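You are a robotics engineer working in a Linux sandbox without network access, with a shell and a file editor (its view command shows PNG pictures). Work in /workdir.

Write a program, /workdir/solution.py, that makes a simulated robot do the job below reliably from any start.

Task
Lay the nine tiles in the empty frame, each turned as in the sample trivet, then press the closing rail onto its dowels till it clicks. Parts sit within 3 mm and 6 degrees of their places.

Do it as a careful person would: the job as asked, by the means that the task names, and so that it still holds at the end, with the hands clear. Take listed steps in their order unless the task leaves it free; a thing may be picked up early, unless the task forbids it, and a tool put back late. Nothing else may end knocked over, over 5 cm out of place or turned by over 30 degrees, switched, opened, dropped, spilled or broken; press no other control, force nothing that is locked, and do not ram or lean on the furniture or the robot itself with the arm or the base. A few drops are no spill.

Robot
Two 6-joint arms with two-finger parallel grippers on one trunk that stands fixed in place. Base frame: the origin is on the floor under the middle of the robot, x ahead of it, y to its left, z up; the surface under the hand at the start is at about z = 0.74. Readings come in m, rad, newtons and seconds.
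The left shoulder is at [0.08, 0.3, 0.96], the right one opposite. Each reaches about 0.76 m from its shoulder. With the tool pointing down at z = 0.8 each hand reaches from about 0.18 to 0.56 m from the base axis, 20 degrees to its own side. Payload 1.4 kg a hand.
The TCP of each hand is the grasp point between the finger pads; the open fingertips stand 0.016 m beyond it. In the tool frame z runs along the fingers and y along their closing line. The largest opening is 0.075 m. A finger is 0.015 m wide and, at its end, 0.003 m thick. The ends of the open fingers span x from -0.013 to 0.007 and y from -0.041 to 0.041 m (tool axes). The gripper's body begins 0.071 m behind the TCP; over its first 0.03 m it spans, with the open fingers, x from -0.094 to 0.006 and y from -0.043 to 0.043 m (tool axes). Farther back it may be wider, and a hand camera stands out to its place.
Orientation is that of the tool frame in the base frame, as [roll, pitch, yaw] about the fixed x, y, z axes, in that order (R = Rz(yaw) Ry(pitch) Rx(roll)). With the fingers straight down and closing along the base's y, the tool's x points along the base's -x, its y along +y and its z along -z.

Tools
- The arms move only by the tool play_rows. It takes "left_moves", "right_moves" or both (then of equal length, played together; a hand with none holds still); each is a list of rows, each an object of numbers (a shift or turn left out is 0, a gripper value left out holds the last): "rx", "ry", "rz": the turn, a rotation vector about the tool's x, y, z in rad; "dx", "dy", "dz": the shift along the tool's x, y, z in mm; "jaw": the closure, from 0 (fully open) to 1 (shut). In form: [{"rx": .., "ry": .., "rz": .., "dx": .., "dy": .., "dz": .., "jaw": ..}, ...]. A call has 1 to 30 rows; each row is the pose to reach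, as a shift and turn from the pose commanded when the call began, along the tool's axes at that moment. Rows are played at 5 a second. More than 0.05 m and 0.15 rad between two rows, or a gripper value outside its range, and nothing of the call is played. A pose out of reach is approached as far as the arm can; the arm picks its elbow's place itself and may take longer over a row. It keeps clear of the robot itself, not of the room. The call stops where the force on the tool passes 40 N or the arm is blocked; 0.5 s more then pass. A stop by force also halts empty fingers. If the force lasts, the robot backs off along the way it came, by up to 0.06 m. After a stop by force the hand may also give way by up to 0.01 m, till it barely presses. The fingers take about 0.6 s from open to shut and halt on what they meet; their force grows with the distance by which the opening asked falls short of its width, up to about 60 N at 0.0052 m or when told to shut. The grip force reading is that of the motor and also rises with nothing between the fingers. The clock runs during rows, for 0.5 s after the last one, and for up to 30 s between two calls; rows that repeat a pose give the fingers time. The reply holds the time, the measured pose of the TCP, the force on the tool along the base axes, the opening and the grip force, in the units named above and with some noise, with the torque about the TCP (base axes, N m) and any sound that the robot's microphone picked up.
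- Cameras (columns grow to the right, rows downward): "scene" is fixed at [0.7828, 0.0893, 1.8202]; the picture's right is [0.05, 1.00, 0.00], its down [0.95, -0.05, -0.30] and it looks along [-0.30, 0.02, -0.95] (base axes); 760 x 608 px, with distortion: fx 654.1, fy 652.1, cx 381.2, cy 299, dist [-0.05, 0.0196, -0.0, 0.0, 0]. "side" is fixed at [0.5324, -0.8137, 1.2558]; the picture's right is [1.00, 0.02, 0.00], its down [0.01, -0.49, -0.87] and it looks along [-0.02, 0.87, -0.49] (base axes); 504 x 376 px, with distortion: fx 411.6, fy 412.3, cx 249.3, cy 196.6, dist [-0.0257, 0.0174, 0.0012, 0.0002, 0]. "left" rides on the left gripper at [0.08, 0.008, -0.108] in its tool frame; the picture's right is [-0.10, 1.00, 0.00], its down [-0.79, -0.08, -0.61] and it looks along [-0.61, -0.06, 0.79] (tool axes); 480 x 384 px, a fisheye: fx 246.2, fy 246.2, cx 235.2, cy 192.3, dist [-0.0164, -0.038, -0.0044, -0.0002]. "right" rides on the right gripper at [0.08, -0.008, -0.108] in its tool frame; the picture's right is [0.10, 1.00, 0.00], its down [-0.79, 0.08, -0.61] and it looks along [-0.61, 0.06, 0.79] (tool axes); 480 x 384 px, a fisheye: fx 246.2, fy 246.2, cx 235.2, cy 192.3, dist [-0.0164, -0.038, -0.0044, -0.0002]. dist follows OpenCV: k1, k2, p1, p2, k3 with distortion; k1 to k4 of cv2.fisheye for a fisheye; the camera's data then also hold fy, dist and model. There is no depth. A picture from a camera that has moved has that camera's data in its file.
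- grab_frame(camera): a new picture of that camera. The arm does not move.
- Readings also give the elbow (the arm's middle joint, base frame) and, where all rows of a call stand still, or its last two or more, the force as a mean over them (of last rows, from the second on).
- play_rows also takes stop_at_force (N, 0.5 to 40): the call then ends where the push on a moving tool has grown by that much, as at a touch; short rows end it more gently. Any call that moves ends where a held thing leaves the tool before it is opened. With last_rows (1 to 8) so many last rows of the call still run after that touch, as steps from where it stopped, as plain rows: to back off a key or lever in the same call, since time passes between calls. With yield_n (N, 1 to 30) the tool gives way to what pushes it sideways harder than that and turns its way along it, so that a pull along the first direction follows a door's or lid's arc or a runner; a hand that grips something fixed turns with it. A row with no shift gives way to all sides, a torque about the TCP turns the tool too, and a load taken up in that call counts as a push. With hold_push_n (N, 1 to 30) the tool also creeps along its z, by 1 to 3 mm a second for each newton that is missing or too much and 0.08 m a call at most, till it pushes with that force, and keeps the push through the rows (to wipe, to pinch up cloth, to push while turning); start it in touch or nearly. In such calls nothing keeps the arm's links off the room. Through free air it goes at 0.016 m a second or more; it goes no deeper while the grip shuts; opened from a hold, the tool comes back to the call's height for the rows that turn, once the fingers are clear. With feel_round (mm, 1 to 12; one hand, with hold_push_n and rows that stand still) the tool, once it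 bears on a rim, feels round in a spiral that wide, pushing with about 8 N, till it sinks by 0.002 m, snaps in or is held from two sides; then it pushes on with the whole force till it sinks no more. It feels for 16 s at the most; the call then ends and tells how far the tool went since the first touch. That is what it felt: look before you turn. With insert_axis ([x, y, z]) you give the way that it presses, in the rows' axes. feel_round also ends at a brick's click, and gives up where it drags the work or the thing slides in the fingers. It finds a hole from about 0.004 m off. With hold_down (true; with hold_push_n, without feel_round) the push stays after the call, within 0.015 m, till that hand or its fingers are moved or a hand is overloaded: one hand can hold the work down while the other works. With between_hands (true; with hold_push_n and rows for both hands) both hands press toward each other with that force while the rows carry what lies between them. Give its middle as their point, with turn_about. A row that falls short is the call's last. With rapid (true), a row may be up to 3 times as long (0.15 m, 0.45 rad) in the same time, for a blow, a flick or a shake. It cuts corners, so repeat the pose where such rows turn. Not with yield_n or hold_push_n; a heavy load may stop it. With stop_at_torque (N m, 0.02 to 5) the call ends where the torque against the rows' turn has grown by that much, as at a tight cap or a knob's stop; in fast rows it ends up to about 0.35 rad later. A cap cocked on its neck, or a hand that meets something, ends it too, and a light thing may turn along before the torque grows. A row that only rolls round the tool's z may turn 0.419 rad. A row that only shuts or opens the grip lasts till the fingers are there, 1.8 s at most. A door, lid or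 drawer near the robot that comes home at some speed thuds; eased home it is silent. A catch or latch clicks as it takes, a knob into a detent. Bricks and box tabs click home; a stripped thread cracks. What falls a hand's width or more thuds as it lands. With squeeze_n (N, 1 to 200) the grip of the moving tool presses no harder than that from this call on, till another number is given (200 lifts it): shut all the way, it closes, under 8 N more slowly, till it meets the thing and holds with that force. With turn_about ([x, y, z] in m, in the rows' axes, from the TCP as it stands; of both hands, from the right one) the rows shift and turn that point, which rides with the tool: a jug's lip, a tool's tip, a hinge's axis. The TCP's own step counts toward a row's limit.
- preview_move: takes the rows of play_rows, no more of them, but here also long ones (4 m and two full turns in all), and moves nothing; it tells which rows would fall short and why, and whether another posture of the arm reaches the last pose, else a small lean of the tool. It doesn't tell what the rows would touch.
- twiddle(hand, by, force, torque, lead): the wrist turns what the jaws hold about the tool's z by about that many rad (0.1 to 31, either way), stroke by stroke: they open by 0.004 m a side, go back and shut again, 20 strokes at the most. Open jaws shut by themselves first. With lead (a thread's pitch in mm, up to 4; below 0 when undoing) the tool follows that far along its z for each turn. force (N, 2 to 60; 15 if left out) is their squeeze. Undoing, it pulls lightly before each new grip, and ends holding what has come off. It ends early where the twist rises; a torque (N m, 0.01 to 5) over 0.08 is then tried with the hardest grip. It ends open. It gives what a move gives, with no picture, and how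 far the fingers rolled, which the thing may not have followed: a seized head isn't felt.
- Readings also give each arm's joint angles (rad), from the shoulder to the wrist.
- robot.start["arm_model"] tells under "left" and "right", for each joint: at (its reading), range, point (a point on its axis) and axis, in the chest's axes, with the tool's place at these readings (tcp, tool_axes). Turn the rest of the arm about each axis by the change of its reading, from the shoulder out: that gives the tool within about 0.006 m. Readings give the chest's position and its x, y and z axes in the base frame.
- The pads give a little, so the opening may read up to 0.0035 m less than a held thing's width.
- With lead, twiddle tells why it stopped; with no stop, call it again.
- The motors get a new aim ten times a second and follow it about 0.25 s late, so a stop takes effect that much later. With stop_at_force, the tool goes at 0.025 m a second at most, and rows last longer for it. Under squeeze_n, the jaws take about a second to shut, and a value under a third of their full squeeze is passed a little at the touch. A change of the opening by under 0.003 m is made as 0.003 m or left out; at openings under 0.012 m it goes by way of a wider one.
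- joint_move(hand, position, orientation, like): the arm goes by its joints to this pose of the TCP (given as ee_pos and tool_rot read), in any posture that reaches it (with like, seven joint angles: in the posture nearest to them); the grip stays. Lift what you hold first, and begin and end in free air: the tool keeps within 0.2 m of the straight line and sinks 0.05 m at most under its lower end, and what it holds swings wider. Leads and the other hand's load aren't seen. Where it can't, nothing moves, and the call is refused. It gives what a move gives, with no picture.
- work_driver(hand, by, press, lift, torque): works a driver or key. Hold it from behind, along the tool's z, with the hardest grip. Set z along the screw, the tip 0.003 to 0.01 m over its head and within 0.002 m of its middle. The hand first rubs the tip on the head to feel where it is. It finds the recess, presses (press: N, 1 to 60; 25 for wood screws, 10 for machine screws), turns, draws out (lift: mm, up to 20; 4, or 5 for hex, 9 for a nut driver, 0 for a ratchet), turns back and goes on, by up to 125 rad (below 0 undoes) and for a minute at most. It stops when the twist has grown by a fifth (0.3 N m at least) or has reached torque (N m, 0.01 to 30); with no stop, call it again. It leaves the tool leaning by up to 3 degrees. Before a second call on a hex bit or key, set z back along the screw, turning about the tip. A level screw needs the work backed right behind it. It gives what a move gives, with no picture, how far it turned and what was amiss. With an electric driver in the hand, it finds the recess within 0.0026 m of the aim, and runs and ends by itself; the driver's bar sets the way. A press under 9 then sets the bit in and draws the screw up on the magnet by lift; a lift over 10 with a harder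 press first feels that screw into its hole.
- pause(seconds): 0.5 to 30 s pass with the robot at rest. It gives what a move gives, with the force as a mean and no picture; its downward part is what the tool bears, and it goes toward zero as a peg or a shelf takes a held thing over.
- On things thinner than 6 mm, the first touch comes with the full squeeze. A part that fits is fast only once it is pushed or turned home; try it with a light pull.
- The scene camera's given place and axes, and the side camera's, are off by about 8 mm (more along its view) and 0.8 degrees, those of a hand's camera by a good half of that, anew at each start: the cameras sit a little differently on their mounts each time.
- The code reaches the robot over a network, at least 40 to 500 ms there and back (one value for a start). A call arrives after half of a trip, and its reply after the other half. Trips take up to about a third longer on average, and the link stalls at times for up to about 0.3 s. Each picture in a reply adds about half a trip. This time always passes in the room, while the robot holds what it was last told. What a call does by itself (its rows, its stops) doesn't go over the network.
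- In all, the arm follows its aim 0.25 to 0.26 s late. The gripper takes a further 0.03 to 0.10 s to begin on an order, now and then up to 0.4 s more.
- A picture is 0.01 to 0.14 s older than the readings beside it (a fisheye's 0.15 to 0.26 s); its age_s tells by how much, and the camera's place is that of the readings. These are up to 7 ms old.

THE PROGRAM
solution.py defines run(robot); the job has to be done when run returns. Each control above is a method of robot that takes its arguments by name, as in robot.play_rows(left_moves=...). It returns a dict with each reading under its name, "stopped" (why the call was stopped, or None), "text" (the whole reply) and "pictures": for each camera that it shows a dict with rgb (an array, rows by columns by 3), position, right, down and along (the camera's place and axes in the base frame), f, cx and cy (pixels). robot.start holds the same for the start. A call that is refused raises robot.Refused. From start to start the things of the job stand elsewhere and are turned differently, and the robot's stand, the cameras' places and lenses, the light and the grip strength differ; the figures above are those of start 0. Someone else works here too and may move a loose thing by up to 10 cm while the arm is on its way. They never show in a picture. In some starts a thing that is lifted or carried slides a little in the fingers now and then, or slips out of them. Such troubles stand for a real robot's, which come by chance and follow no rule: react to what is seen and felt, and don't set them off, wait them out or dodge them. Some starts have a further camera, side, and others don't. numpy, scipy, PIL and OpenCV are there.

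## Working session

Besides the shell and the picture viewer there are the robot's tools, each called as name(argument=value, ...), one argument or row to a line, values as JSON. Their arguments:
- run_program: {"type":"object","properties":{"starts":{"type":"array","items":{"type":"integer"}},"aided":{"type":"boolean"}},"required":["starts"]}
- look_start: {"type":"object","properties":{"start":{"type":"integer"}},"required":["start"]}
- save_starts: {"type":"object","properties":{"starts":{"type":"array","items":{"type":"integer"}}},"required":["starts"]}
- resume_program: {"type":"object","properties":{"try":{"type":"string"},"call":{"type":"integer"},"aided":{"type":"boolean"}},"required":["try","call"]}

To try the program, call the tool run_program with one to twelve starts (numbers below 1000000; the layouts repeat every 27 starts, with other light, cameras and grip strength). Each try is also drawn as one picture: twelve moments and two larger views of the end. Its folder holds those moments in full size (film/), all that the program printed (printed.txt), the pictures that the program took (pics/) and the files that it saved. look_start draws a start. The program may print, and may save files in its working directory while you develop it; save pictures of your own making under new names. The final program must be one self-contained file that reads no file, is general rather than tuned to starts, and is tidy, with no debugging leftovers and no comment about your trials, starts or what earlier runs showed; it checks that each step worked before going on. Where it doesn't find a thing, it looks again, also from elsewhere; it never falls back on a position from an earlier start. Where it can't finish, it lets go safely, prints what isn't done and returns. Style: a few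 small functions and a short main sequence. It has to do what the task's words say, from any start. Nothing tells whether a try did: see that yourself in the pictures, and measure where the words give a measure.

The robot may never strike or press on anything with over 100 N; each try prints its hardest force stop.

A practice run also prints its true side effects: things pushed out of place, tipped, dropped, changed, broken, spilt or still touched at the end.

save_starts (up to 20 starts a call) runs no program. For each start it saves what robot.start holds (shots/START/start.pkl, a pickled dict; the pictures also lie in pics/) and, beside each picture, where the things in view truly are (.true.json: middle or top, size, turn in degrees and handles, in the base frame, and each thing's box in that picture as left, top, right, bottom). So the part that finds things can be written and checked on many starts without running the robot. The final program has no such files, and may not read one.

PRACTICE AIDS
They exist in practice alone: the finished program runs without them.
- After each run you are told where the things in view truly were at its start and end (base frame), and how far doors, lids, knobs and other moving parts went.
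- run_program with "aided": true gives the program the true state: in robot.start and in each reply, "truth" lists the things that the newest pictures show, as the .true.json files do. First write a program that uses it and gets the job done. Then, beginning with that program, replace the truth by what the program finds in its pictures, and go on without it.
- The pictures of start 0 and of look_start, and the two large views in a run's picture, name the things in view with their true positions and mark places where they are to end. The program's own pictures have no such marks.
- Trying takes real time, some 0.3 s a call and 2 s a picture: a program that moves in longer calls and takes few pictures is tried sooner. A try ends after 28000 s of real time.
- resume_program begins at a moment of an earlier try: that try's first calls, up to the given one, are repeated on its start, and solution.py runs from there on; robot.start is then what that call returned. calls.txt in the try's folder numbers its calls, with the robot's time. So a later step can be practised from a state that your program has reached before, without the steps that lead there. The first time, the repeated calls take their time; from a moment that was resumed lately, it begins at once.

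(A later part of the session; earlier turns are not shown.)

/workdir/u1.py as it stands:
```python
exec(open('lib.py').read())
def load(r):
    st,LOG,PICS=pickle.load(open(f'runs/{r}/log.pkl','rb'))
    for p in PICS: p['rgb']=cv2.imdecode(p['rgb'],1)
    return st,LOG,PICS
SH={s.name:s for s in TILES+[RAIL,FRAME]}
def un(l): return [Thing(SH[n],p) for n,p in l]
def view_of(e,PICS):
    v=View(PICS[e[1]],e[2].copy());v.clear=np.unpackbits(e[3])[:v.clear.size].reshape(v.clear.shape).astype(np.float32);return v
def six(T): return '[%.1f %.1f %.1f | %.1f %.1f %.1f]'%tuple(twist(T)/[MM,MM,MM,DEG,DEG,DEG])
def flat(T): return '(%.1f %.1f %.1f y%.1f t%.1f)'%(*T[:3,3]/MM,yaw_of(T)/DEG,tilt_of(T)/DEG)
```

```bash
cd /workdir; cat src/g_skills.py; cat x2.py mkres.py t17.py t14.py t19.py t22.py
```

```text
# ---------------------------------------------------------------- looking with a hand

ROUGH = np.array([1.5 * MM, 1.5 * MM, 1.6 * MM, 2 * DEG, 2 * DEG, 1.5 * DEG])
FINE = np.array([0.7 * MM, 0.7 * MM, 1.3 * MM, 1.2 * DEG, 1.2 * DEG, 0.6 * DEG])
LENGTHWISE = np.array([0.7 * MM, 1.5 * MM, 1.4 * MM, 2 * DEG, 2 * DEG, 1.2 * DEG])
OVER_DOWELS = np.array([0.7 * MM, 0.7 * MM, 1.5 * MM, 0.7 * DEG, 1.5 * DEG, 0.35 * DEG])
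IN_GRIP = np.array([0.01, 0.01, 0.005, 0.1, 0.1, 0.05])
AT_KNOWN_DEPTH = np.array([0.005, 0.002, 1e-5, 1e-4, 0.05, 0.03])
ON_A_DOWEL = np.array([0.15 * MM, 0.003, 0.002, 0.005, 0.02, 0.03])


def anchor(arm, view, known, seen):
    """Puts the arm's and the view's pose right, so that what was seen lies at its known pose."""
    error = known @ inv(seen)
    view.pose = error @ view.pose
    arm.correct(error @ arm.pose)


def see_frame(table, arm, view, besides=()):
    """Finds the frame in a hand's view and takes the hand's pose from it."""
    for half, swing in ((15 * MM, 3 * DEG), (0.12, 25 * DEG)):
        seen = locate(view, table.frame, besides, table.laid_things(), half, swing)
        if seen is not None:
            break
    else:
        raise Failed('the frame does not show')
    if apart(seen, table.frame.pose) > 0.05 or abs(wrap(yaw_of(seen) - yaw_of(table.frame.pose))) > 9 * DEG:
        table.frame.pose = level(seen, TABLE + FLOOR)
    anchor(arm, view, table.frame.pose, seen)


def see_loose(table, arm, thing):
    """Finds a loose thing with the hand's camera and takes the hand's pose from it, if it lies as the map says."""
    view = arm.view()
    seen = locate(view, thing, table.things(thing), half=25 * MM, swing=8 * DEG)
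    if seen is None:
        table.loose.remove(thing)
        table.misses.append(thing.pose)
        table.find_loose(view)
        raise Failed(f'the {thing.shape.name} does not lie where it was')
    miss = difference(thing.pose, seen)
    if abs(miss[2]) < 14 * MM and norm(miss[3:5]) < 6 * DEG and norm(miss[:2]) < 0.02 and abs(miss[5]) < 5 * DEG:
        anchor(arm, view, thing.pose, seen)
    else:
        thing.pose = seen


def see_held(table, step, view):
    """Measures how the thing sits in the fingers, and leaves it out of the view."""
    held = Thing(step.thing.shape, step.arm.pose @ inv(step.grip))
    seen = locate(view, held, table.things(step.thing), half=12 * MM, swing=0,
                  slack=AT_KNOWN_DEPTH if step.rested else IN_GRIP)
    if seen is None:
        raise Failed(f'the {held.shape.name} does not show in the fingers')
    step.grip = inv(seen) @ step.arm.pose
    view.hide_thing(Thing(held.shape, seen))


def look_while_holding(table, step):
    """The held thing's pose in the frame's axes, from a new picture."""
    view = step.arm.view()
    see_held(table, step, view)
    see_frame(table, step.arm, view)
    return inv(table.frame.pose) @ step.arm.pose @ inv(step.grip)


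def view_of_frame(table, arm):
    view = arm.view()
    see_frame(table, arm, view)
    return view


def highest_corner(shape, pose, goal):
    """How far the highest corner of a thing's top is above its goal."""
    low, high = shape.boxes[0][:2]
    return apply(inv(goal) @ pose, list(itertools.product((low[0], high[0]), (low[1], high[1]), [0])))[:, 2].max()


def take_in(table, view, thing, cells):
    """Measures a thing on the frame. It counts as put in if it is on a dowel, or lies flat in one of the cells."""
    others = table.things(thing)
    for half, swing in ((14 * MM, 6 * DEG), (40 * MM, 25 * DEG)):
        seen = locate(view, thing, others, half=half, swing=swing)
        if seen is not None:
            break
    else:
        return False
    thing.pose, flat = seen, table.resting(thing.shape, seen)
    if thing.shape is RAIL and off_seat(inv(table.frame.pose) @ seen).mean() < 8.5 * MM:
        thing.pose = fit(view, Thing(RAIL, above(table.frame.pose @ RAIL_SEAT, MM)), others, slack=ON_A_DOWEL)[0]
        cells = [None]
    elif thing.shape is not RAIL and highest_corner(thing.shape, seen, flat) < 4.5 * MM:
        thing.pose = fit(view, Thing(thing.shape, flat), others, slack=FLAT, scales=(1.4, 1, 1))[0]
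        cells = [cell for cell in cells if table.suits(thing, cell)]
    else:
        cells = []
    if cells:
        table.adopt(thing, cells[0])
    return bool(cells)


def see_laid(table, arm, *cells):
    """Measures the tiles of these cells. One that does not lie in its cell counts as loose again."""
    view = view_of_frame(table, arm)
    for cell in cells:
        tile = table.laid.pop(cell).moved(table.frame.pose)
        table.loose.append(tile)
        if not take_in(table, view, tile, [cell]):
            raise Failed(f'the {tile.shape.name} does not lie in its cell')
    return view


def see_rail(table, arm):
    """How far the rail is from home. If it is on neither dowel, it counts as loose again."""
    view, rail = view_of_frame(table, arm), table.rail.moved(table.frame.pose)
    table.rail = None
    table.loose.append(rail)
    if not take_in(table, view, rail, []) or off_seat(table.rail.pose).max() > COCKED:
        raise Failed('the rail is not on both its dowels')
    return off_seat(table.rail.pose).max()


def inspect(table, arms):
    """Looks closely at the foremost tiles and at all that strays on the frame."""
    choices = [tips_at(-0.13, -0.06, lean) for lean in DEG * np.array([5, 15, -5, 25])]
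    arm, grip = reaching(table, arms, choices, np.eye(4))
    arm.set_gap(OPENING)
    approach(arm, table.frame.pose @ grip)
    try:
        view = see_laid(table, arm, *table.foremost())
        for thing in table.strays():
            take_in(table, view, thing, table.open_cells())
    finally:
        park(arm)


# ---------------------------------------------------------------- moving things

def approach(arm, goal):
    arm.move(above(arm.pose, max(0, 0.86 - arm.pose[2, 3])), above(goal, max(0, 0.84 - goal[2, 3])), goal)


def park(arm):
    pose = shift(0.23, 0.44 * np.sign(arm.base[1]), 0.97) @ pointing(0)
    if not arm.is_at(pose, 20 * ROUGH):
        approach(arm, pose)


def pick(table, step):
    arm, thing = step.arm, step.thing
    width = width_of(thing.shape)
    gaps = width + MM * np.array([24, 18, 14, 10])
    gap = next((g for g in gaps if hand_room(table, thing.pose @ step.grip, g, thing) > 6 * MM), gaps[-1])
    arm.set_gap(OPENING)
    approach(arm, above(thing.pose @ step.grip, LIFT))
    see_loose(table, arm, thing)
    arm.move(above(thing.pose @ step.grip, 15 * MM))
    see_loose(table, arm, thing)
    arm.set_gap(gap)
    arm.settle(above(thing.pose @ step.grip, 13 * MM), ROUGH)
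    arm.settle(thing.pose @ step.grip, ROUGH * [1, 1, 0.7, 1, 1, 1])
    if not arm.is_at(thing.pose @ step.grip, 2 * ROUGH):
        raise Failed(f'the fingers did not get down beside the {thing.shape.name}')
    arm.set_gap(0, squeeze_n=30)
    if not width - 4.5 * MM < arm.gap < width + 2 * MM:
        raise Failed(f'the fingers did not close on the {thing.shape.name}')
    arm.load = step
    arm.move(above(arm.pose, LIFT))
    see_held(table, step, arm.view())


def release(table, step, play):
    step.thing.pose = table.resting(step.thing.shape, step.arm.pose @ inv(step.grip))
    step.arm.load = None
    step.arm.set_gap(width_of(step.thing.shape) + play)
    step.arm.move(above(step.arm.pose, LIFT))


def put_down(table, step):
    """Carries a thing to a spot on the table."""
    if not step.arm.load:
        pick(table, step)
    step.arm.move(above(step.goal @ step.grip, LIFT))
    step.arm.move(above(step.goal @ step.grip, 9 * MM), above(step.goal @ step.grip, -3 * MM), free=False)
    release(table, step, 14 * MM)


def drag(table, step):
    """Presses lightly on a thing's top with closed fingertips and slides it along."""
    arm, thing = step.arm, step.thing
    arm.set_gap(0, squeeze_n=10)
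    approach(arm, above(thing.pose @ step.grip, 30 * MM))
    see_loose(table, arm, thing)
    arm.move(above(thing.pose @ step.grip, 10 * MM))
    see_loose(table, arm, thing)
    arm.settle(above(thing.pose @ step.grip, 5 * MM), 1.5 * ROUGH)
    press = shift(*apply(turn(z=arm.bearing(thing.pose)), (-8 * MM, 0, -18 * MM)))
    start, end = (press @ pose @ step.grip for pose in (thing.pose, step.goal))
    arm.move(start, *(shift(*part * (end - start)[:3, 3]) @ start for part in (1 / 3, 2 / 3, 1)), free=False)
    arm.move(above(arm.pose, LIFT))
    thing.pose = step.goal


def hover(table, step, height, tolerance):
    """Brings the held thing exactly over its goal in the frame."""
    for _ in range(6):
        look_while_holding(table, step)
        goal = above(table.frame.pose @ step.goal, height) @ step.grip
        if step.arm.is_at(goal, 1.3 * tolerance):
            return
        step.arm.settle(goal, tolerance)


def lower_into(table, step, clearance, depth, enough, tolerance):
    """Lowers the held thing from its clearance to a depth over its goal, and tries anew where it lands on a rim."""
    arm = step.arm
    arm.move(above(table.frame.pose @ step.goal @ step.grip, LIFT - FLOOR))
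    for _ in range(8):
        hover(table, step, clearance, tolerance)
        goal = above(table.frame.pose @ step.goal, depth) @ step.grip
        arm.move(goal)
        for _ in range(3):
            if arm.pose[2, 3] > goal[2, 3] + 1.2 * MM:
                arm.nudge(goal, tolerance)
        if highest_corner(step.thing.shape, look_while_holding(table, step), step.goal) < enough:
            return
        arm.move(above(goal, clearance - depth + 2 * MM))
    raise Failed(f'the {step.thing.shape.name} does not go in')


def lay_tile(table, step):
    pick(table, step)
    lower_into(table, step, 14 * MM, 0.4 * MM, 4 * MM, ROUGH if step.cell[1] else FINE)
    if step.cell[1]:
        step.goal = shift(ROW_STOPS[step.cell[0]] + 0.5 * MM - step.goal[0, 3]) @ step.goal
        step.arm.settle(table.frame.pose @ step.goal @ step.grip, LENGTHWISE)
        hover(table, step, 0, LENGTHWISE)
    release(table, step, 8 * MM)
    table.adopt(step.thing, step.cell)
    see_laid(table, step.arm, step.cell)


def push_home(table, step):
    """Pushes a laid tile with two fingertips toward the back wall, till it is in line with its row."""
    arm, stop = step.arm, ROW_STOPS[step.cell[0]]

    def tile_at():
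        return table.laid[step.cell].pose[:3, 3]

    def behind(x):
        return table.frame.pose @ shift(x, tile_at()[1], THICK) @ step.grip

    def pushed_to():
        return (inv(table.frame.pose) @ arm.pose @ inv(step.grip))[0, 3]

    arm.set_gap(24 * MM)
    approach(arm, above(behind(tile_at()[0] - 9 * MM), 18 * MM))
    see_laid(table, arm, step.cell)
    arm.settle(above(behind(tile_at()[0] - 7 * MM), 10 * MM), ROUGH)
    arm.settle(behind(tile_at()[0] - 6 * MM), ROUGH)
    slack = 0.0
    table.pushes.append(step.cell)
    for number in range(8):
        x = tile_at()[0]
        if table.shortfall(step.cell) < (0.6 if number else 0) * MM:
            break
        if x < stop - 10 * MM:
            arm.move(behind(stop - 5 * MM + slack))
        else:
            arm.nudge(behind(stop + slack), LENGTHWISE)
        tile_at()[0] = max(x, pushed_to() - slack)
        see_laid(table, arm, step.cell)
        if tile_at()[0] > x + 1.5 * MM or pushed_to() - tile_at()[0] > slack:
            slack = pushed_to() - tile_at()[0]
    arm.move(shift(-8 * MM, 0, 4 * MM) @ arm.pose, shift(-10 * MM, 0, LIFT) @ arm.pose)
    see_laid(table, arm, step.cell)


def spread_row(table, step):
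    """Opens the fingers between a row's outer tiles, which sets both against the walls."""
    arm, cells = step.arm, [(step.cell[0], 1), (step.cell[0], -1)]
    arm.set_gap(14 * MM)
    approach(arm, above(table.frame.pose @ step.grip, 20 * MM))
    see_laid(table, arm, *cells)
    arm.settle(above(table.frame.pose @ step.grip, 11 * MM), ROUGH)
    arm.settle(table.frame.pose @ step.grip, ROUGH * [1.5, 0.7, 0.8, 1, 1, 1])
    for gap in (36 * MM, 43 * MM, 49 * MM, 30 * MM):
        arm.set_gap(gap)
    arm.move(above(arm.pose, LIFT))
    for cell in cells:
        table.laid[cell].pose[1, 3] = cell[1] * PITCH
    see_laid(table, arm, *cells)


def rest_on_tiles(table, step):
    """Rests the held rail on the tiles, which levels it in the fingers and tells how deep they hold it."""
    arm, rest = step.arm, shift(18 * MM, 0, THICK) @ step.goal
    arm.move(above(table.frame.pose @ rest @ step.grip, 12 * MM))
    look_while_holding(table, step)
    arm.move(above(table.frame.pose @ rest @ step.grip, -4 * MM), free=False)
    seen = look_while_holding(table, step)
    step.grip, step.rested = inv(table.frame.pose @ level(seen, rest[2, 3])) @ arm.pose, True
    arm.move(above(table.frame.pose @ rest @ step.grip, 8 * MM))


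def set_rail(table, step):
    """Dabs the rail down over the dowels till both holes take them."""
    arm = step.arm
    pick(table, step)
    bearing = arm.bearing(table.frame.pose @ step.goal) - yaw_of(table.frame.pose)
    step.goal = shift(*apply(turn(z=bearing), (-0.8 * MM, 0, 0))) @ step.goal
    for number in range(16):
        if number % 4 == 0:
            step.rested = False
            rest_on_tiles(table, step)
        hover(table, step, 15 * MM, OVER_DOWELS)
        goal = above(table.frame.pose @ step.goal, 3.5 * MM) @ step.grip
        arm.move(goal, free=False)
        if off_seat(look_while_holding(table, step)).max() < 8.5 * MM:
            release(table, step, 30 * MM)
            step.thing.pose = above(table.frame.pose @ RAIL_SEAT, 2 * MM)
            table.adopt(step.thing, None)
            return
        arm.move(above(goal, 14 * MM))
    raise Failed('the rail does not go onto its dowels')


def swing_rail(table, step):
    """Swings the rail's high end to and fro between half-open fingers, so that it drops onto its dowel."""
    arm = step.arm
    arm.set_gap(44 * MM)
    approach(arm, above(table.frame.pose @ step.grip, 15 * MM))
    view_of_frame(table, arm)
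    arm.settle(table.frame.pose @ step.grip, ROUGH)
    arm.set_gap(27 * MM)
    for x in (4, 8, 0, -4, -8, 0):
        arm.settle(table.frame.pose @ shift(x * MM) @ step.grip, ROUGH)
    arm.move(above(arm.pose, LIFT))
    table.rail.pose = above(RAIL_SEAT, 2 * MM)


def press_rail(table, step):
    """Presses on the rail with open fingers, harder each time, till it clicks."""
    arm = step.arm
    arm.set_gap(60 * MM)
    approach(arm, above(table.frame.pose @ step.grip, 35 * MM))
    see_rail(table, arm)
    for force in (21, 26, 30):
        arm.settle(above(table.frame.pose @ step.grip, 10 * MM), ROUGH)
        start = arm.joints
        arm.play([arm.aim] * 28, hold_push_n=force)
        table.clicked |= any(sound in arm.reading['text'] for sound in ('snap', 'click'))
        arm.jump(start)
        arm.move(above(table.frame.pose @ step.grip, 35 * MM))
        if see_rail(table, arm) < 2 * MM and table.clicked:
            table.closed = True
            return
    raise Failed('the rail does not click home')
def show(tag):
    for t in TRUTH[0] or []:
        if 'rail' in t['name'] or 'frame' in t['name']: say('TRUE',tag,t)
def _run(robot):
    table,arms=restore(robot,BLOB)
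    for _ in range(7):
        if not table.clicked: do_next_step(robot,table,arms);show('')
import sys,pickle,base64,subprocess
run,call,body=sys.argv[1:4]
blob=pickle.load(open(f'runs/{run}/states.pkl','rb'))[int(call)]
subprocess.run('./build.sh solution.py src/z_dev.py',shell=True)
open('solution.py','a').write(f"\nimport base64\nBLOB=base64.b64decode({base64.b64encode(blob)!r})\n"+open(body).read())
exec(open('u1.py').read())
r=sys.argv[1];st,LOG,PICS=load(r);ims=[]
for n in map(int,sys.argv[2:]):
    e=[e for e in LOG if e[0]=='locate' and e[1]==n][-1];v=view_of(e,PICS);th=un(e[4])[0];R=un(e[6])
    ims.append(overlay(v,[th,*R]))
    print(n,[(round(float(s),2),six(inv(th.pose)@p)) for s,p in itertools.islice(candidates(v,th,e[7],e[8],R),4)],flat(th.pose),flat(v.pose))
sheet(ims,2)
exec(open('u1.py').read())
ims=[]
for a in sys.argv[1:]:
    r,ns=a.split(':');st,LOG,PICS=load(r)
    for n in ns.split(','):
        im=cv2.resize(PICS[int(n)]['rgb'],None,fx=2,fy=2,interpolation=cv2.INTER_CUBIC);ims.append((255*(im/255)**.8).astype(np.uint8))
sheet(ims,2)
exec(open('u1.py').read())
def state(run,call):
    st,LOG,PICS=pickle.load(open(f'runs/{run}/log.pkl','rb'))
    S=pickle.load(open(f'runs/{run}/states.pkl','rb'))
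    A,f,e,p,lo,la,r=pickle.loads(S[call]);arms=[]
    for d in A:
        a=Arm.__new__(Arm);a.__dict__.update(d);a.load=None;arms.append(a)
    T=lambda x:Thing(SH[x[0]],x[1])
    t=Table();t.frame=T(f);t.easel=Thing(EASEL,e);t.pattern={c:(SH[n],k) for c,(n,k) in p.items()};t.loose=[T(x) for x in lo];t.laid={c:T(x) for c,x in la.items()};t.rail=r and T(r)
    return t,arms,LOG
if __name__=='__main__':
  for run,call in (('017_start27',178),('017_start48',66)):
    t,arms,LOG=state(run,call)
    s=moving_step(t,arms);a=s.arm
    print(s.skill.__name__,a.name,flat(s.thing.pose));print(np.round(a.limits,2),a.bias[3:]/DEG)
    for h in (45,30,15,13,0):
        g=above(s.thing.pose@s.grip,h*MM);j,ok=a.joints_for(g);j2,ok2=a.joints_for(g,spare=SPARE)
        print(h,np.round(j*100),ok,np.round(j2*100),ok2,difference(g,a.true_pose(j))[:3]/MM)
exec(open('u1.py').read())
for r,lo,hi in [x.split(':') for x in sys.argv[1:]]:
    st,LOG,PICS=pickle.load(open(f'runs/{r}/log.pkl','rb'));print(r)
    for e in LOG:
        if e[0]=='call' and int(lo)<=e[1]<=int(hi):
            d=e[3]
            for h in ('right','left'):
              if d[h+'_ee_pos'][2]<.85: print(e[1],e[2],'%.1f'%d['t'],h,np.array(d[h+'_ee_pos'])*1e3,np.array(d[h+'_tool_rot'])/DEG,'F',np.array(d[h+'_wrist_force']),'gap %.1f'%(d[h+'_finger_gap']*1e3),d['stopped'])
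```

```bash
cd /workdir; grep -n "" runs/020_start75/printed.txt | awk -F: '$1>0' | grep -n -i -E "STEP|Trying|STATE|rail" | cut -c1-220 | tail -120
```

```text
11:11:   48 STATE at call 19
13:13:   48 STEP lay_tile left blue tile (337.9 261.2 751.0 y-108.6 t0.0) lean 10 -> (1, 1) (46.0 42.5 11.0 y0.0 t0.0)
37:37:   93 STATE at call 43
39:39:  102 STEP put_down right blue tile (545.7 -285.9 751.0 y130.1 t0.0) lean 20 -> None (320.0 0.0 751.0 y-179.9 t0.0)
44:44:  133 STATE at call 58
46:46:  141 STEP lay_tile left blue tile (320.8 1.0 751.0 y-179.9 t0.0) lean 20 -> (1, -1) (46.0 -42.5 11.0 y-90.0 t0.0)
78:78:  197 STATE at call 95
80:80:  197 STEP spread_row left frame (492.6 49.9 750.0 y0.7 t0.0) lean 20 -> (1, 0) 
92:92:  223 STATE at call 110
94:94:  232 STEP lay_tile right yellow tile (488.5 -100.5 751.0 y2.8 t0.0) lean 20 -> (1, 0) (23.0 0.0 11.0 y-90.0 t0.0)
122:122:  290 STATE at call 147
124:124:  290 STEP push_home left yellow tile (513.9 51.1 761.0 y-88.9 t0.0) lean 30 -> (1, 0) 
155:155:  332 STATE at call 174
157:157:  332 STEP push_home left yellow tile (542.6 50.6 761.0 y-90.7 t0.0) lean 30 -> (1, 0) 
188:188:  361 STATE at call 198
190:190:  369 STEP lay_tile left yellow tile (470.0 196.1 751.0 y136.2 t0.0) lean 20 -> (0, -1) (-4.2 -42.5 11.0 y180.0 t0.0)
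218:218:  419 STATE at call 230
220:220:  428 STEP lay_tile right yellow tile (383.6 -159.2 751.0 y13.1 t0.0) lean 30 -> (0, 1) (-4.2 42.5 11.0 y0.0 t0.0)
264:264:  529 STATE at call 300
266:266:  529 STEP spread_row left frame (493.5 49.9 750.0 y0.5 t0.0) lean 20 -> (0, 0) 
278:278:  565 STATE at call 316
280:280:  573 STEP lay_tile left green tile (529.9 455.3 751.0 y11.8 t0.0) lean 20 -> (0, 0) (-27.2 0.0 11.0 y0.0 t0.0)
300:300:  610 STATE at call 338
302:302:  610 STEP push_home left green tile (466.9 50.1 761.0 y-0.4 t0.0) lean 30 -> (0, 0) 
333:333:  641 STATE at call 362
335:335:  649 STEP lay_tile left blue tile (360.4 455.8 751.0 y-177.3 t0.0) lean 20 -> (-1, -1) (-54.3 -42.5 11.0 y180.0 t0.0)
363:363:  695 STATE at call 391
365:365:  704 STEP drag left blue tile (736.0 278.5 751.0 y11.4 t0.0) lean 40 -> None (606.0 278.5 751.0 y11.4 t0.0)
368:368:  735 STATE at call 404
370:370:  745 STEP put_down left blue tile (622.8 277.1 751.0 y14.9 t0.0) lean 20 -> None (360.0 200.0 751.0 y0.1 t0.0)
375:375:  780 STATE at call 421
377:377:  786 STEP lay_tile left blue tile (364.0 197.9 751.0 y-0.1 t0.0) lean 20 -> (-1, 1) (-54.3 42.5 11.0 y90.0 t0.0)
401:401:  827 STATE at call 444
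403:403:  827 STEP spread_row left frame (494.8 50.6 750.0 y0.0 t0.0) lean 20 -> (-1, 0) 
415:415:  850 STATE at call 456
417:417:  857 STEP lay_tile left yellow tile (503.1 300.0 751.0 y135.1 t0.0) lean 20 -> (-1, 0) (-77.3 0.0 11.0 y90.0 t0.0)
437:437:  895 STATE at call 479
439:439:  895 STEP push_home left yellow tile (417.8 50.4 761.0 y89.9 t0.0) lean 30 -> (-1, 0) 
461:461:  922 STATE at call 498
468:468:  946 STEP drag right rail (694.0 -169.5 751.0 y-39.7 t0.0) lean 25 -> None (564.0 -169.5 751.0 y-39.7 t0.0)
469:469:  960     p154 rail ag 1.00 [-5.5 -1.5 -10.1 | -0.5 -0.2 -0.3]
470:470:  962     p155 rail ag 1.00 [-1.5 1.9 0.8 | 0.7 1.0 0.7]
471:471:  971 STATE at call 513
478:478:  993 STEP put_down right rail (682.0 -174.4 751.0 y-25.6 t0.0) lean 30 -> None (280.0 0.0 751.0 y90.1 t0.0)
479:479: 1006     p158 rail ag 0.60 [36.7 -8.7 -19.8 | -1.6 -11.5 2.5]
480:480: 1009     p159 rail ag 0.43 [5.6 2.7 12.2 | 0.9 5.0 -0.2]
482:482:Trying again: the fingers did not get down beside the rail.
484:484: 1044 STATE at call 543
491:491: 1060 STEP put_down right rail (681.9 -174.3 751.0 y-25.5 t0.0) lean 38 -> None (280.0 0.0 751.0 y90.1 t0.0)
492:492: 1072     p162 rail ag 0.53 [45.9 -12.8 -29.4 | -2.4 -13.1 2.3]
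493:493: 1076     p163 rail ag 0.54 [2.2 1.5 14.4 | 0.1 8.5 -0.2]
495:495:Trying again: the fingers did not close on the rail.
496:496: 1113 STATE at call 571
503:503: 1128 STEP put_down right rail (675.5 -179.0 751.0 y-23.1 t0.0) lean 30 -> None (280.0 0.0 751.0 y90.1 t0.0)
504:504: 1140     p166 rail ag 0.45 [45.1 -14.0 -61.2 | -1.4 -3.4 0.9]
505:505: 1143     p167 rail ag 0.42 [-16.1 3.1 20.4 | 0.4 -0.9 -0.3]
507:507:Trying again: the fingers did not get down beside the rail.
509:509: 1181 STATE at call 601
516:516: 1196 STEP put_down right rail (675.4 -179.3 751.0 y-23.4 t0.0) lean 30 -> None (280.0 0.0 751.0 y90.1 t0.0)
517:517: 1208     p170 rail ag 0.46 [42.3 -10.9 -55.8 | 0.4 -3.2 1.6]
518:518: 1211     p171 rail ag 0.40 [38.6 6.1 10.9 | 2.3 -3.4 -1.2]
520:520:Trying again: the fingers did not get down beside the rail.
522:522: 1251 STATE at call 631
529:529: 1266 STEP put_down right rail (675.5 -179.2 751.0 y-23.3 t0.0) lean 30 -> None (280.0 0.0 751.0 y90.1 t0.0)
530:530: 1279     p174 rail ag 0.38 [40.2 -13.0 -25.9 | -0.5 -10.8 0.8]
531:531: 1282     p175 rail ag 0.55 [-26.2 2.1 14.4 | -2.3 1.8 -2.4]
533:533:Trying again: the fingers did not get down beside the rail.
535:535: 1318 STATE at call 661
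542:542: 1334 STEP put_down right rail (675.3 -179.4 751.0 y-23.6 t0.0) lean 30 -> None (280.0 0.0 751.0 y90.1 t0.0)
543:543: 1346     p178 rail ag 0.28 [-0.5 -7.7 -3.3 | 0.3 -4.9 1.6]
544:544: 1349     p179 rail ag 0.45 [38.8 1.5 -21.5 | -1.0 -8.6 0.4]
546:546:Trying again: the fingers did not get down beside the rail.
548:548: 1386 STATE at call 691
555:555: 1401 STEP put_down right rail (675.4 -179.7 751.0 y-23.9 t0.0) lean 20 -> None (280.0 0.0 751.0 y90.1 t0.0)
556:556: 1414     p182 rail ag 0.37 [24.9 -2.5 -27.9 | 4.0 -11.0 -1.2]
557:557: 1417     p183 rail ag 0.38 [11.0 5.0 1.5 | -1.9 3.1 0.4]
559:559:Trying again: the fingers did not get down beside the rail.
561:561: 1455 STATE at call 721
568:568: 1470 STEP put_down right rail (674.6 -181.4 751.0 y-23.7 t0.0) lean 30 -> None (280.0 0.0 751.0 y90.1 t0.0)
569:569: 1482     p186 rail ag 0.37 [24.7 -8.0 -37.3 | -0.0 -16.5 -0.6]
571:571:Trying again: the right arm stopped: stopped in row 13 (right hand): the force on the tool passed its limit at 40 N (the readings are from after the stop); the commanded pose is now the measured one.
572:572: 1497 STATE at call 734
579:579: 1512 STEP put_down right rail (674.9 -180.4 751.0 y-22.5 t0.0) lean 30 -> None (280.0 0.0 751.0 y90.1 t0.0)
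580:580: 1523     p189 rail ag 0.44 [24.0 -8.3 -39.0 | -0.4 -17.5 -2.3]
582:582:Trying again: the right arm stopped: stopped in row 8 (right hand): the force on the tool passed its limit at 40 N (the readings are from after the stop); the commanded pose is now the measured one.
583:583: 1537 STATE at call 746
590:590: 1552 STEP put_down right rail (674.8 -180.7 751.0 y-22.9 t0.0) lean 30 -> None (280.0 0.0 751.0 y90.1 t0.0)
591:591: 1563     p192 rail ag 0.56 [28.2 -5.4 -43.0 | 0.8 -18.7 -0.1]
593:593:Trying again: the right arm stopped: stopped in row 13 (right hand): the force on the tool passed its limit at 40 N (the readings are from after the stop); the commanded pose is now the measured one.
594:594: 1578 STATE at call 758
601:601: 1593 STEP put_down right rail (674.9 -180.4 751.0 y-22.4 t0.0) lean 30 -> None (280.0 0.0 751.0 y90.1 t0.0)
602:602: 1604     p195 rail ag 0.39 [22.7 -7.1 -38.1 | -0.5 -16.8 -2.5]
603:603: 1608     p196 rail ag 0.23 NOT FOUND
604:604:Trying again: the rail does not lie where it was.
605:605: 1620 STATE at call 771
612:612: 1635 STEP put_down right rail (674.9 -180.3 751.0 y-22.4 t0.0) lean 30 -> None (280.0 0.0 751.0 y90.1 t0.0)
613:613: 1645     p199 rail ag 0.41 [34.0 -3.8 -38.6 | 0.8 -14.2 -0.5]
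614:614: 1649     p200 rail ag 0.37 [-15.7 -4.0 14.9 | 0.6 0.8 -1.0]
616:616:Trying again: the fingers did not get down beside the rail.
618:618: 1686 STATE at call 800
625:625: 1701 STEP put_down right rail (674.9 -180.4 751.0 y-22.5 t0.0) lean 30 -> None (280.0 0.0 751.0 y90.1 t0.0)
626:626: 1713     p203 rail ag 0.27 [44.2 2.8 -42.3 | 3.0 -14.7 0.7]
627:627: 1717     p204 rail ag 0.41 [-3.0 -3.2 12.7 | -2.9 5.8 -3.0]
629:629:Trying again: the right arm stopped: stopped in row 1 (right hand): the force on the tool passed its limit at 40 N (the readings are from after the stop); the commanded pose is now the measured one.
630:630: 1732 STATE at call 816
632:632:Not done: 0 of the tiles are not laid, and the rail is not seen to be home.
```

```bash
cd /workdir; timeout 250 python3 t17.py 020_start75 155 158 162 166
```

```text
155 [(0.83, '[-3.1 0.0 0.0 | 0.0 0.0 -0.0]'), (0.73, '[28.2 0.0 0.0 | 0.0 0.0 -0.0]')] (694.0 -169.5 751.0 y-39.7 t0.0) (619.3 -209.8 872.3 y123.6 t137.6)
158 [(0.72, '[12.5 -6.3 0.0 | 0.0 0.0 -0.0]')] (682.0 -174.4 751.0 y-25.6 t0.0) (514.8 -101.0 854.6 y66.1 t111.6)
162 [(0.73, '[6.3 -9.4 0.0 | 0.0 0.0 -0.0]')] (681.9 -174.3 751.0 y-25.5 t0.0) (530.4 -112.1 820.7 y64.4 t106.1)
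166 [(0.76, '[9.4 -9.4 0.0 | 0.0 0.0 -0.0]')] (675.5 -179.0 751.0 y-23.1 t0.0) (501.5 -114.6 844.8 y67.5 t113.6)
```

View /workdir/v/a.png

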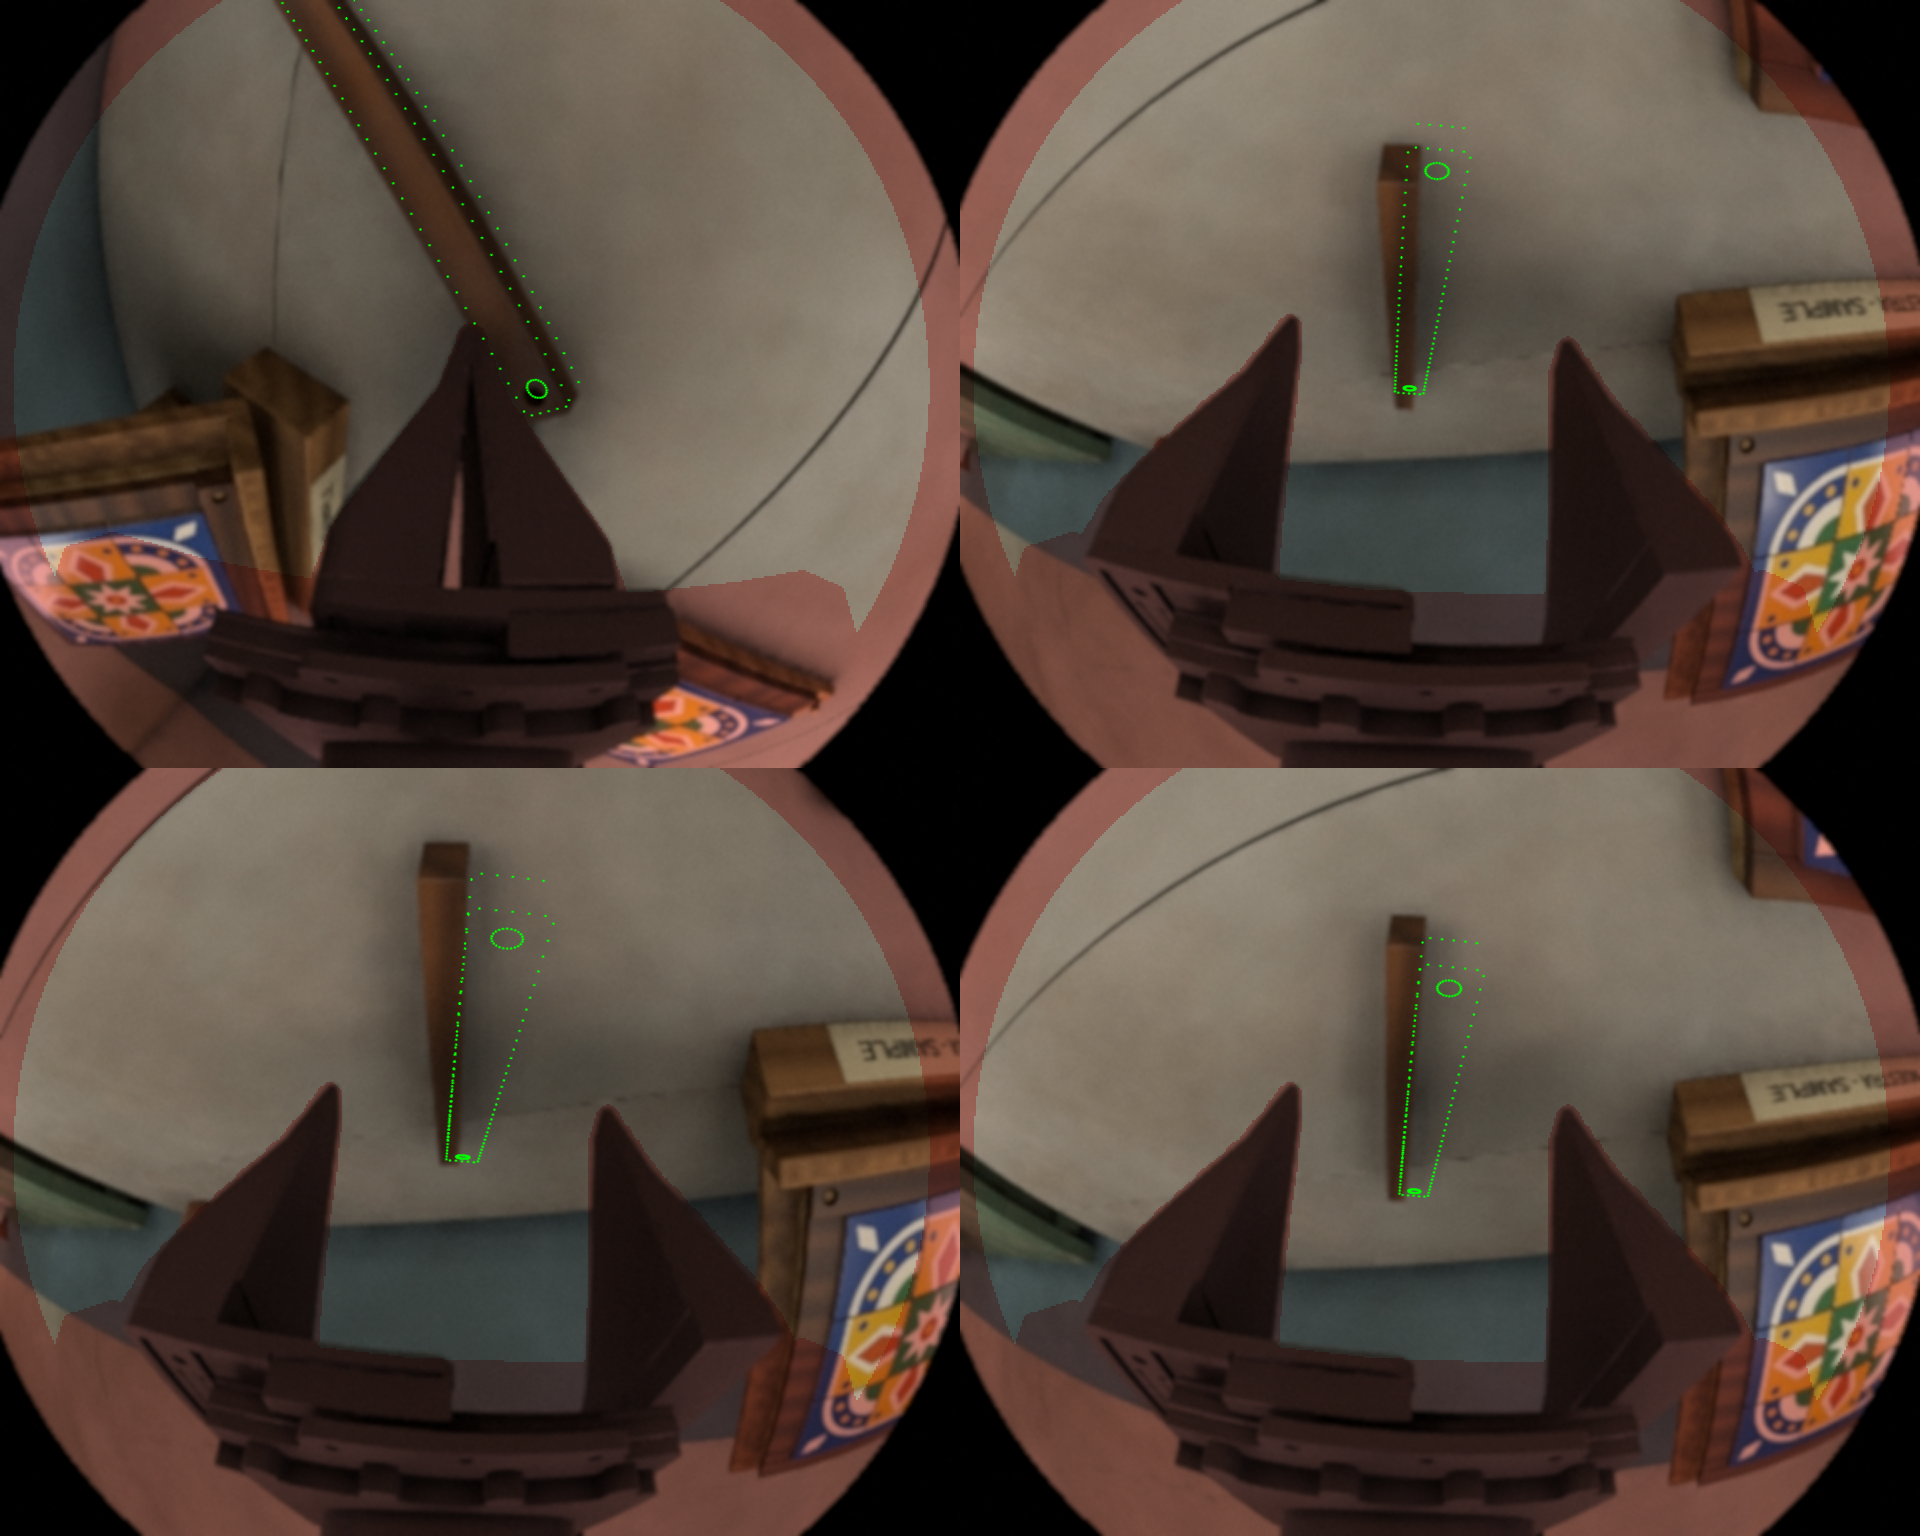

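```bash
cd /workdir; timeout 100 python3 t22.py 020_start75:500:516; ls runs/020_start75; tail -c 1500 runs/020_start75/printed.txt | tr -s ' '; grep -h "STEP drag" runs/0*/printed.txt | grep rail | cut -c1-200; grep -l "STEP drag.*rail" runs/0*/printed.txt
```

```text
020_start75
502 play_rows 938.6 left [352.9  42.6 830.7] [-176.7    7.   175.9] F [0.1 0.3 1.4] gap 74.9 None
506 play_rows 958.0 right [ 638.5 -127.   843.3] [-150.5    0.2  -77.3] F [6.2 1.4 0.7] gap 0.0 None
507 play_rows 959.5 right [ 638.5 -129.1  809.3] [-150.7    0.3  -77.2] F [-2.1  0.2  1.6] gap 0.0 None
509 play_rows 961.8 right [ 632.3 -124.   777.2] [-151.2   -0.3  -77.3] F [-2.8 -1.8  1.1] gap 0.0 None
511 play_rows 963.7 right [ 627.1 -121.8  773.7] [-152.9    1.7  -76.1] F [-1.4 -0.8 -0.3] gap 0.0 None
512 play_rows 968.6 right [ 507.1 -117.3  760.9] [-148.5    1.5  -76.2] F [4.9 1.4 0.3] gap 0.0 None
513 play_rows 970.6 right [ 509.3 -118.8  805.7] [-148.4    1.5  -76.3] F [-0.7  0.9 -2.4] gap 0.0 None
516 play_rows 985.3 left [352.3  42.  827.5] [-177.3    7.3  175.8] F [-0.1  0.   0.7] gap 74.9 None
calls.txt
film
film.png
log.pkl
pics
printed.txt
solution.py
states.pkl
 
   42 STEP drag right rail (679.3 -186.8 750.0 y-41.1 t0.0) lean 25 -> None (557.2 -231.3 750.0 y-41.1 t0.0)
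 2239 STEP drag right rail (566.7 -52.8 750.0 y89.2 t0.0) lean 25 -> None (589.7 -72.1 750.0 y89.2 t0.0)
 2294 STEP drag left rail (566.5 -52.8 750.0 y-90.8 t0.0) lean 40 -> None (589.5 -72.1 750.0 y-90.8 t0.0)
 2348 STEP drag left rail (566.0 -52.8 750.0 y89.6 t0.0) lean 40 -> None (589.0 -72.1 750.0 y89.6 t0.0)
 2389 STEP drag left rail (565.9 -52.7 750.0 y89.7 t0.0) lean 25 -> None (588.9 -33.4 750.0 y89.7 t0.0)
 2437 STEP drag left rail (565.9 -52.8 750.0 y89.8 t0.0) lean 25 -> None (580.9 -26.8 750.0 y89.8 t0.0)
 2521 STEP drag left rail (565.8 -53.0 750.0 y89.7 t0.0) lean 25 -> None (580.8 -27.0 750.0 y89.7 t0.0)
 2564 STEP drag left rail (565.9 -52.9 750.0 y89.7 t0.0) lean 25 -> None (580.9 -26.9 750.0 y89.7 t0.0)
 2601 STEP drag left rail (565.9 -53.2 750.0 y89.7 t0.0) lean 25 -> None (580.9 -27.2 750.0 y89.7 t0.0)
 2643 STEP drag left rail (565.9 -53.2 750.0 y89.8 t0.0) lean 25 -> None (580.9 -27.2 750.0 y89.8 t0.0)
 2684 STEP drag left rail (565.8 -52.7 750.0 y89.8 t0.0) lean 25 -> None (580.8 -26.7 750.0 y89.8 t0.0)
 2724 STEP drag left rail (565.9 -52.9 750.0 y89.7 t0.0) lean 25 -> None (580.9 -27.0 750.0 y89.7 t0.0)
 2764 STEP drag left rail (565.9 -53.1 750.0 y89.5 t0.0) lean 25 -> None (580.9 -27.1 750.0 y89.5 t0.0)
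 2811 STEP drag right rail (565.8 -53.1 750.0 y89.9 t0.0) lean 25 -> None (588.8 -72.4 750.0 y89.9 t0.0)
 2908 STEP drag left rail (565.7 -52.7 750.0 y89.8 t0.0) lean 25 -> None (580.7 -26.7 750.0 y89.8 t0.0)
 1268 STEP drag right rail (392.9 -146.1 765.5 y-90.4 t1.3) lean 0 -> None (270.8 -101.6 765.5 y-90.4 t1.3)
  946 STEP drag right rail (694.0 -169.5 751.0 y-39.7 t0.0) lean 25 -> None (564.0 -169.5 751.0 y-39.7 t0.0)
runs/015_start21/printed.txt
runs/016_start6/printed.txt
runs/017_start37/printed.txt
runs/020_start75/printed.txt
```

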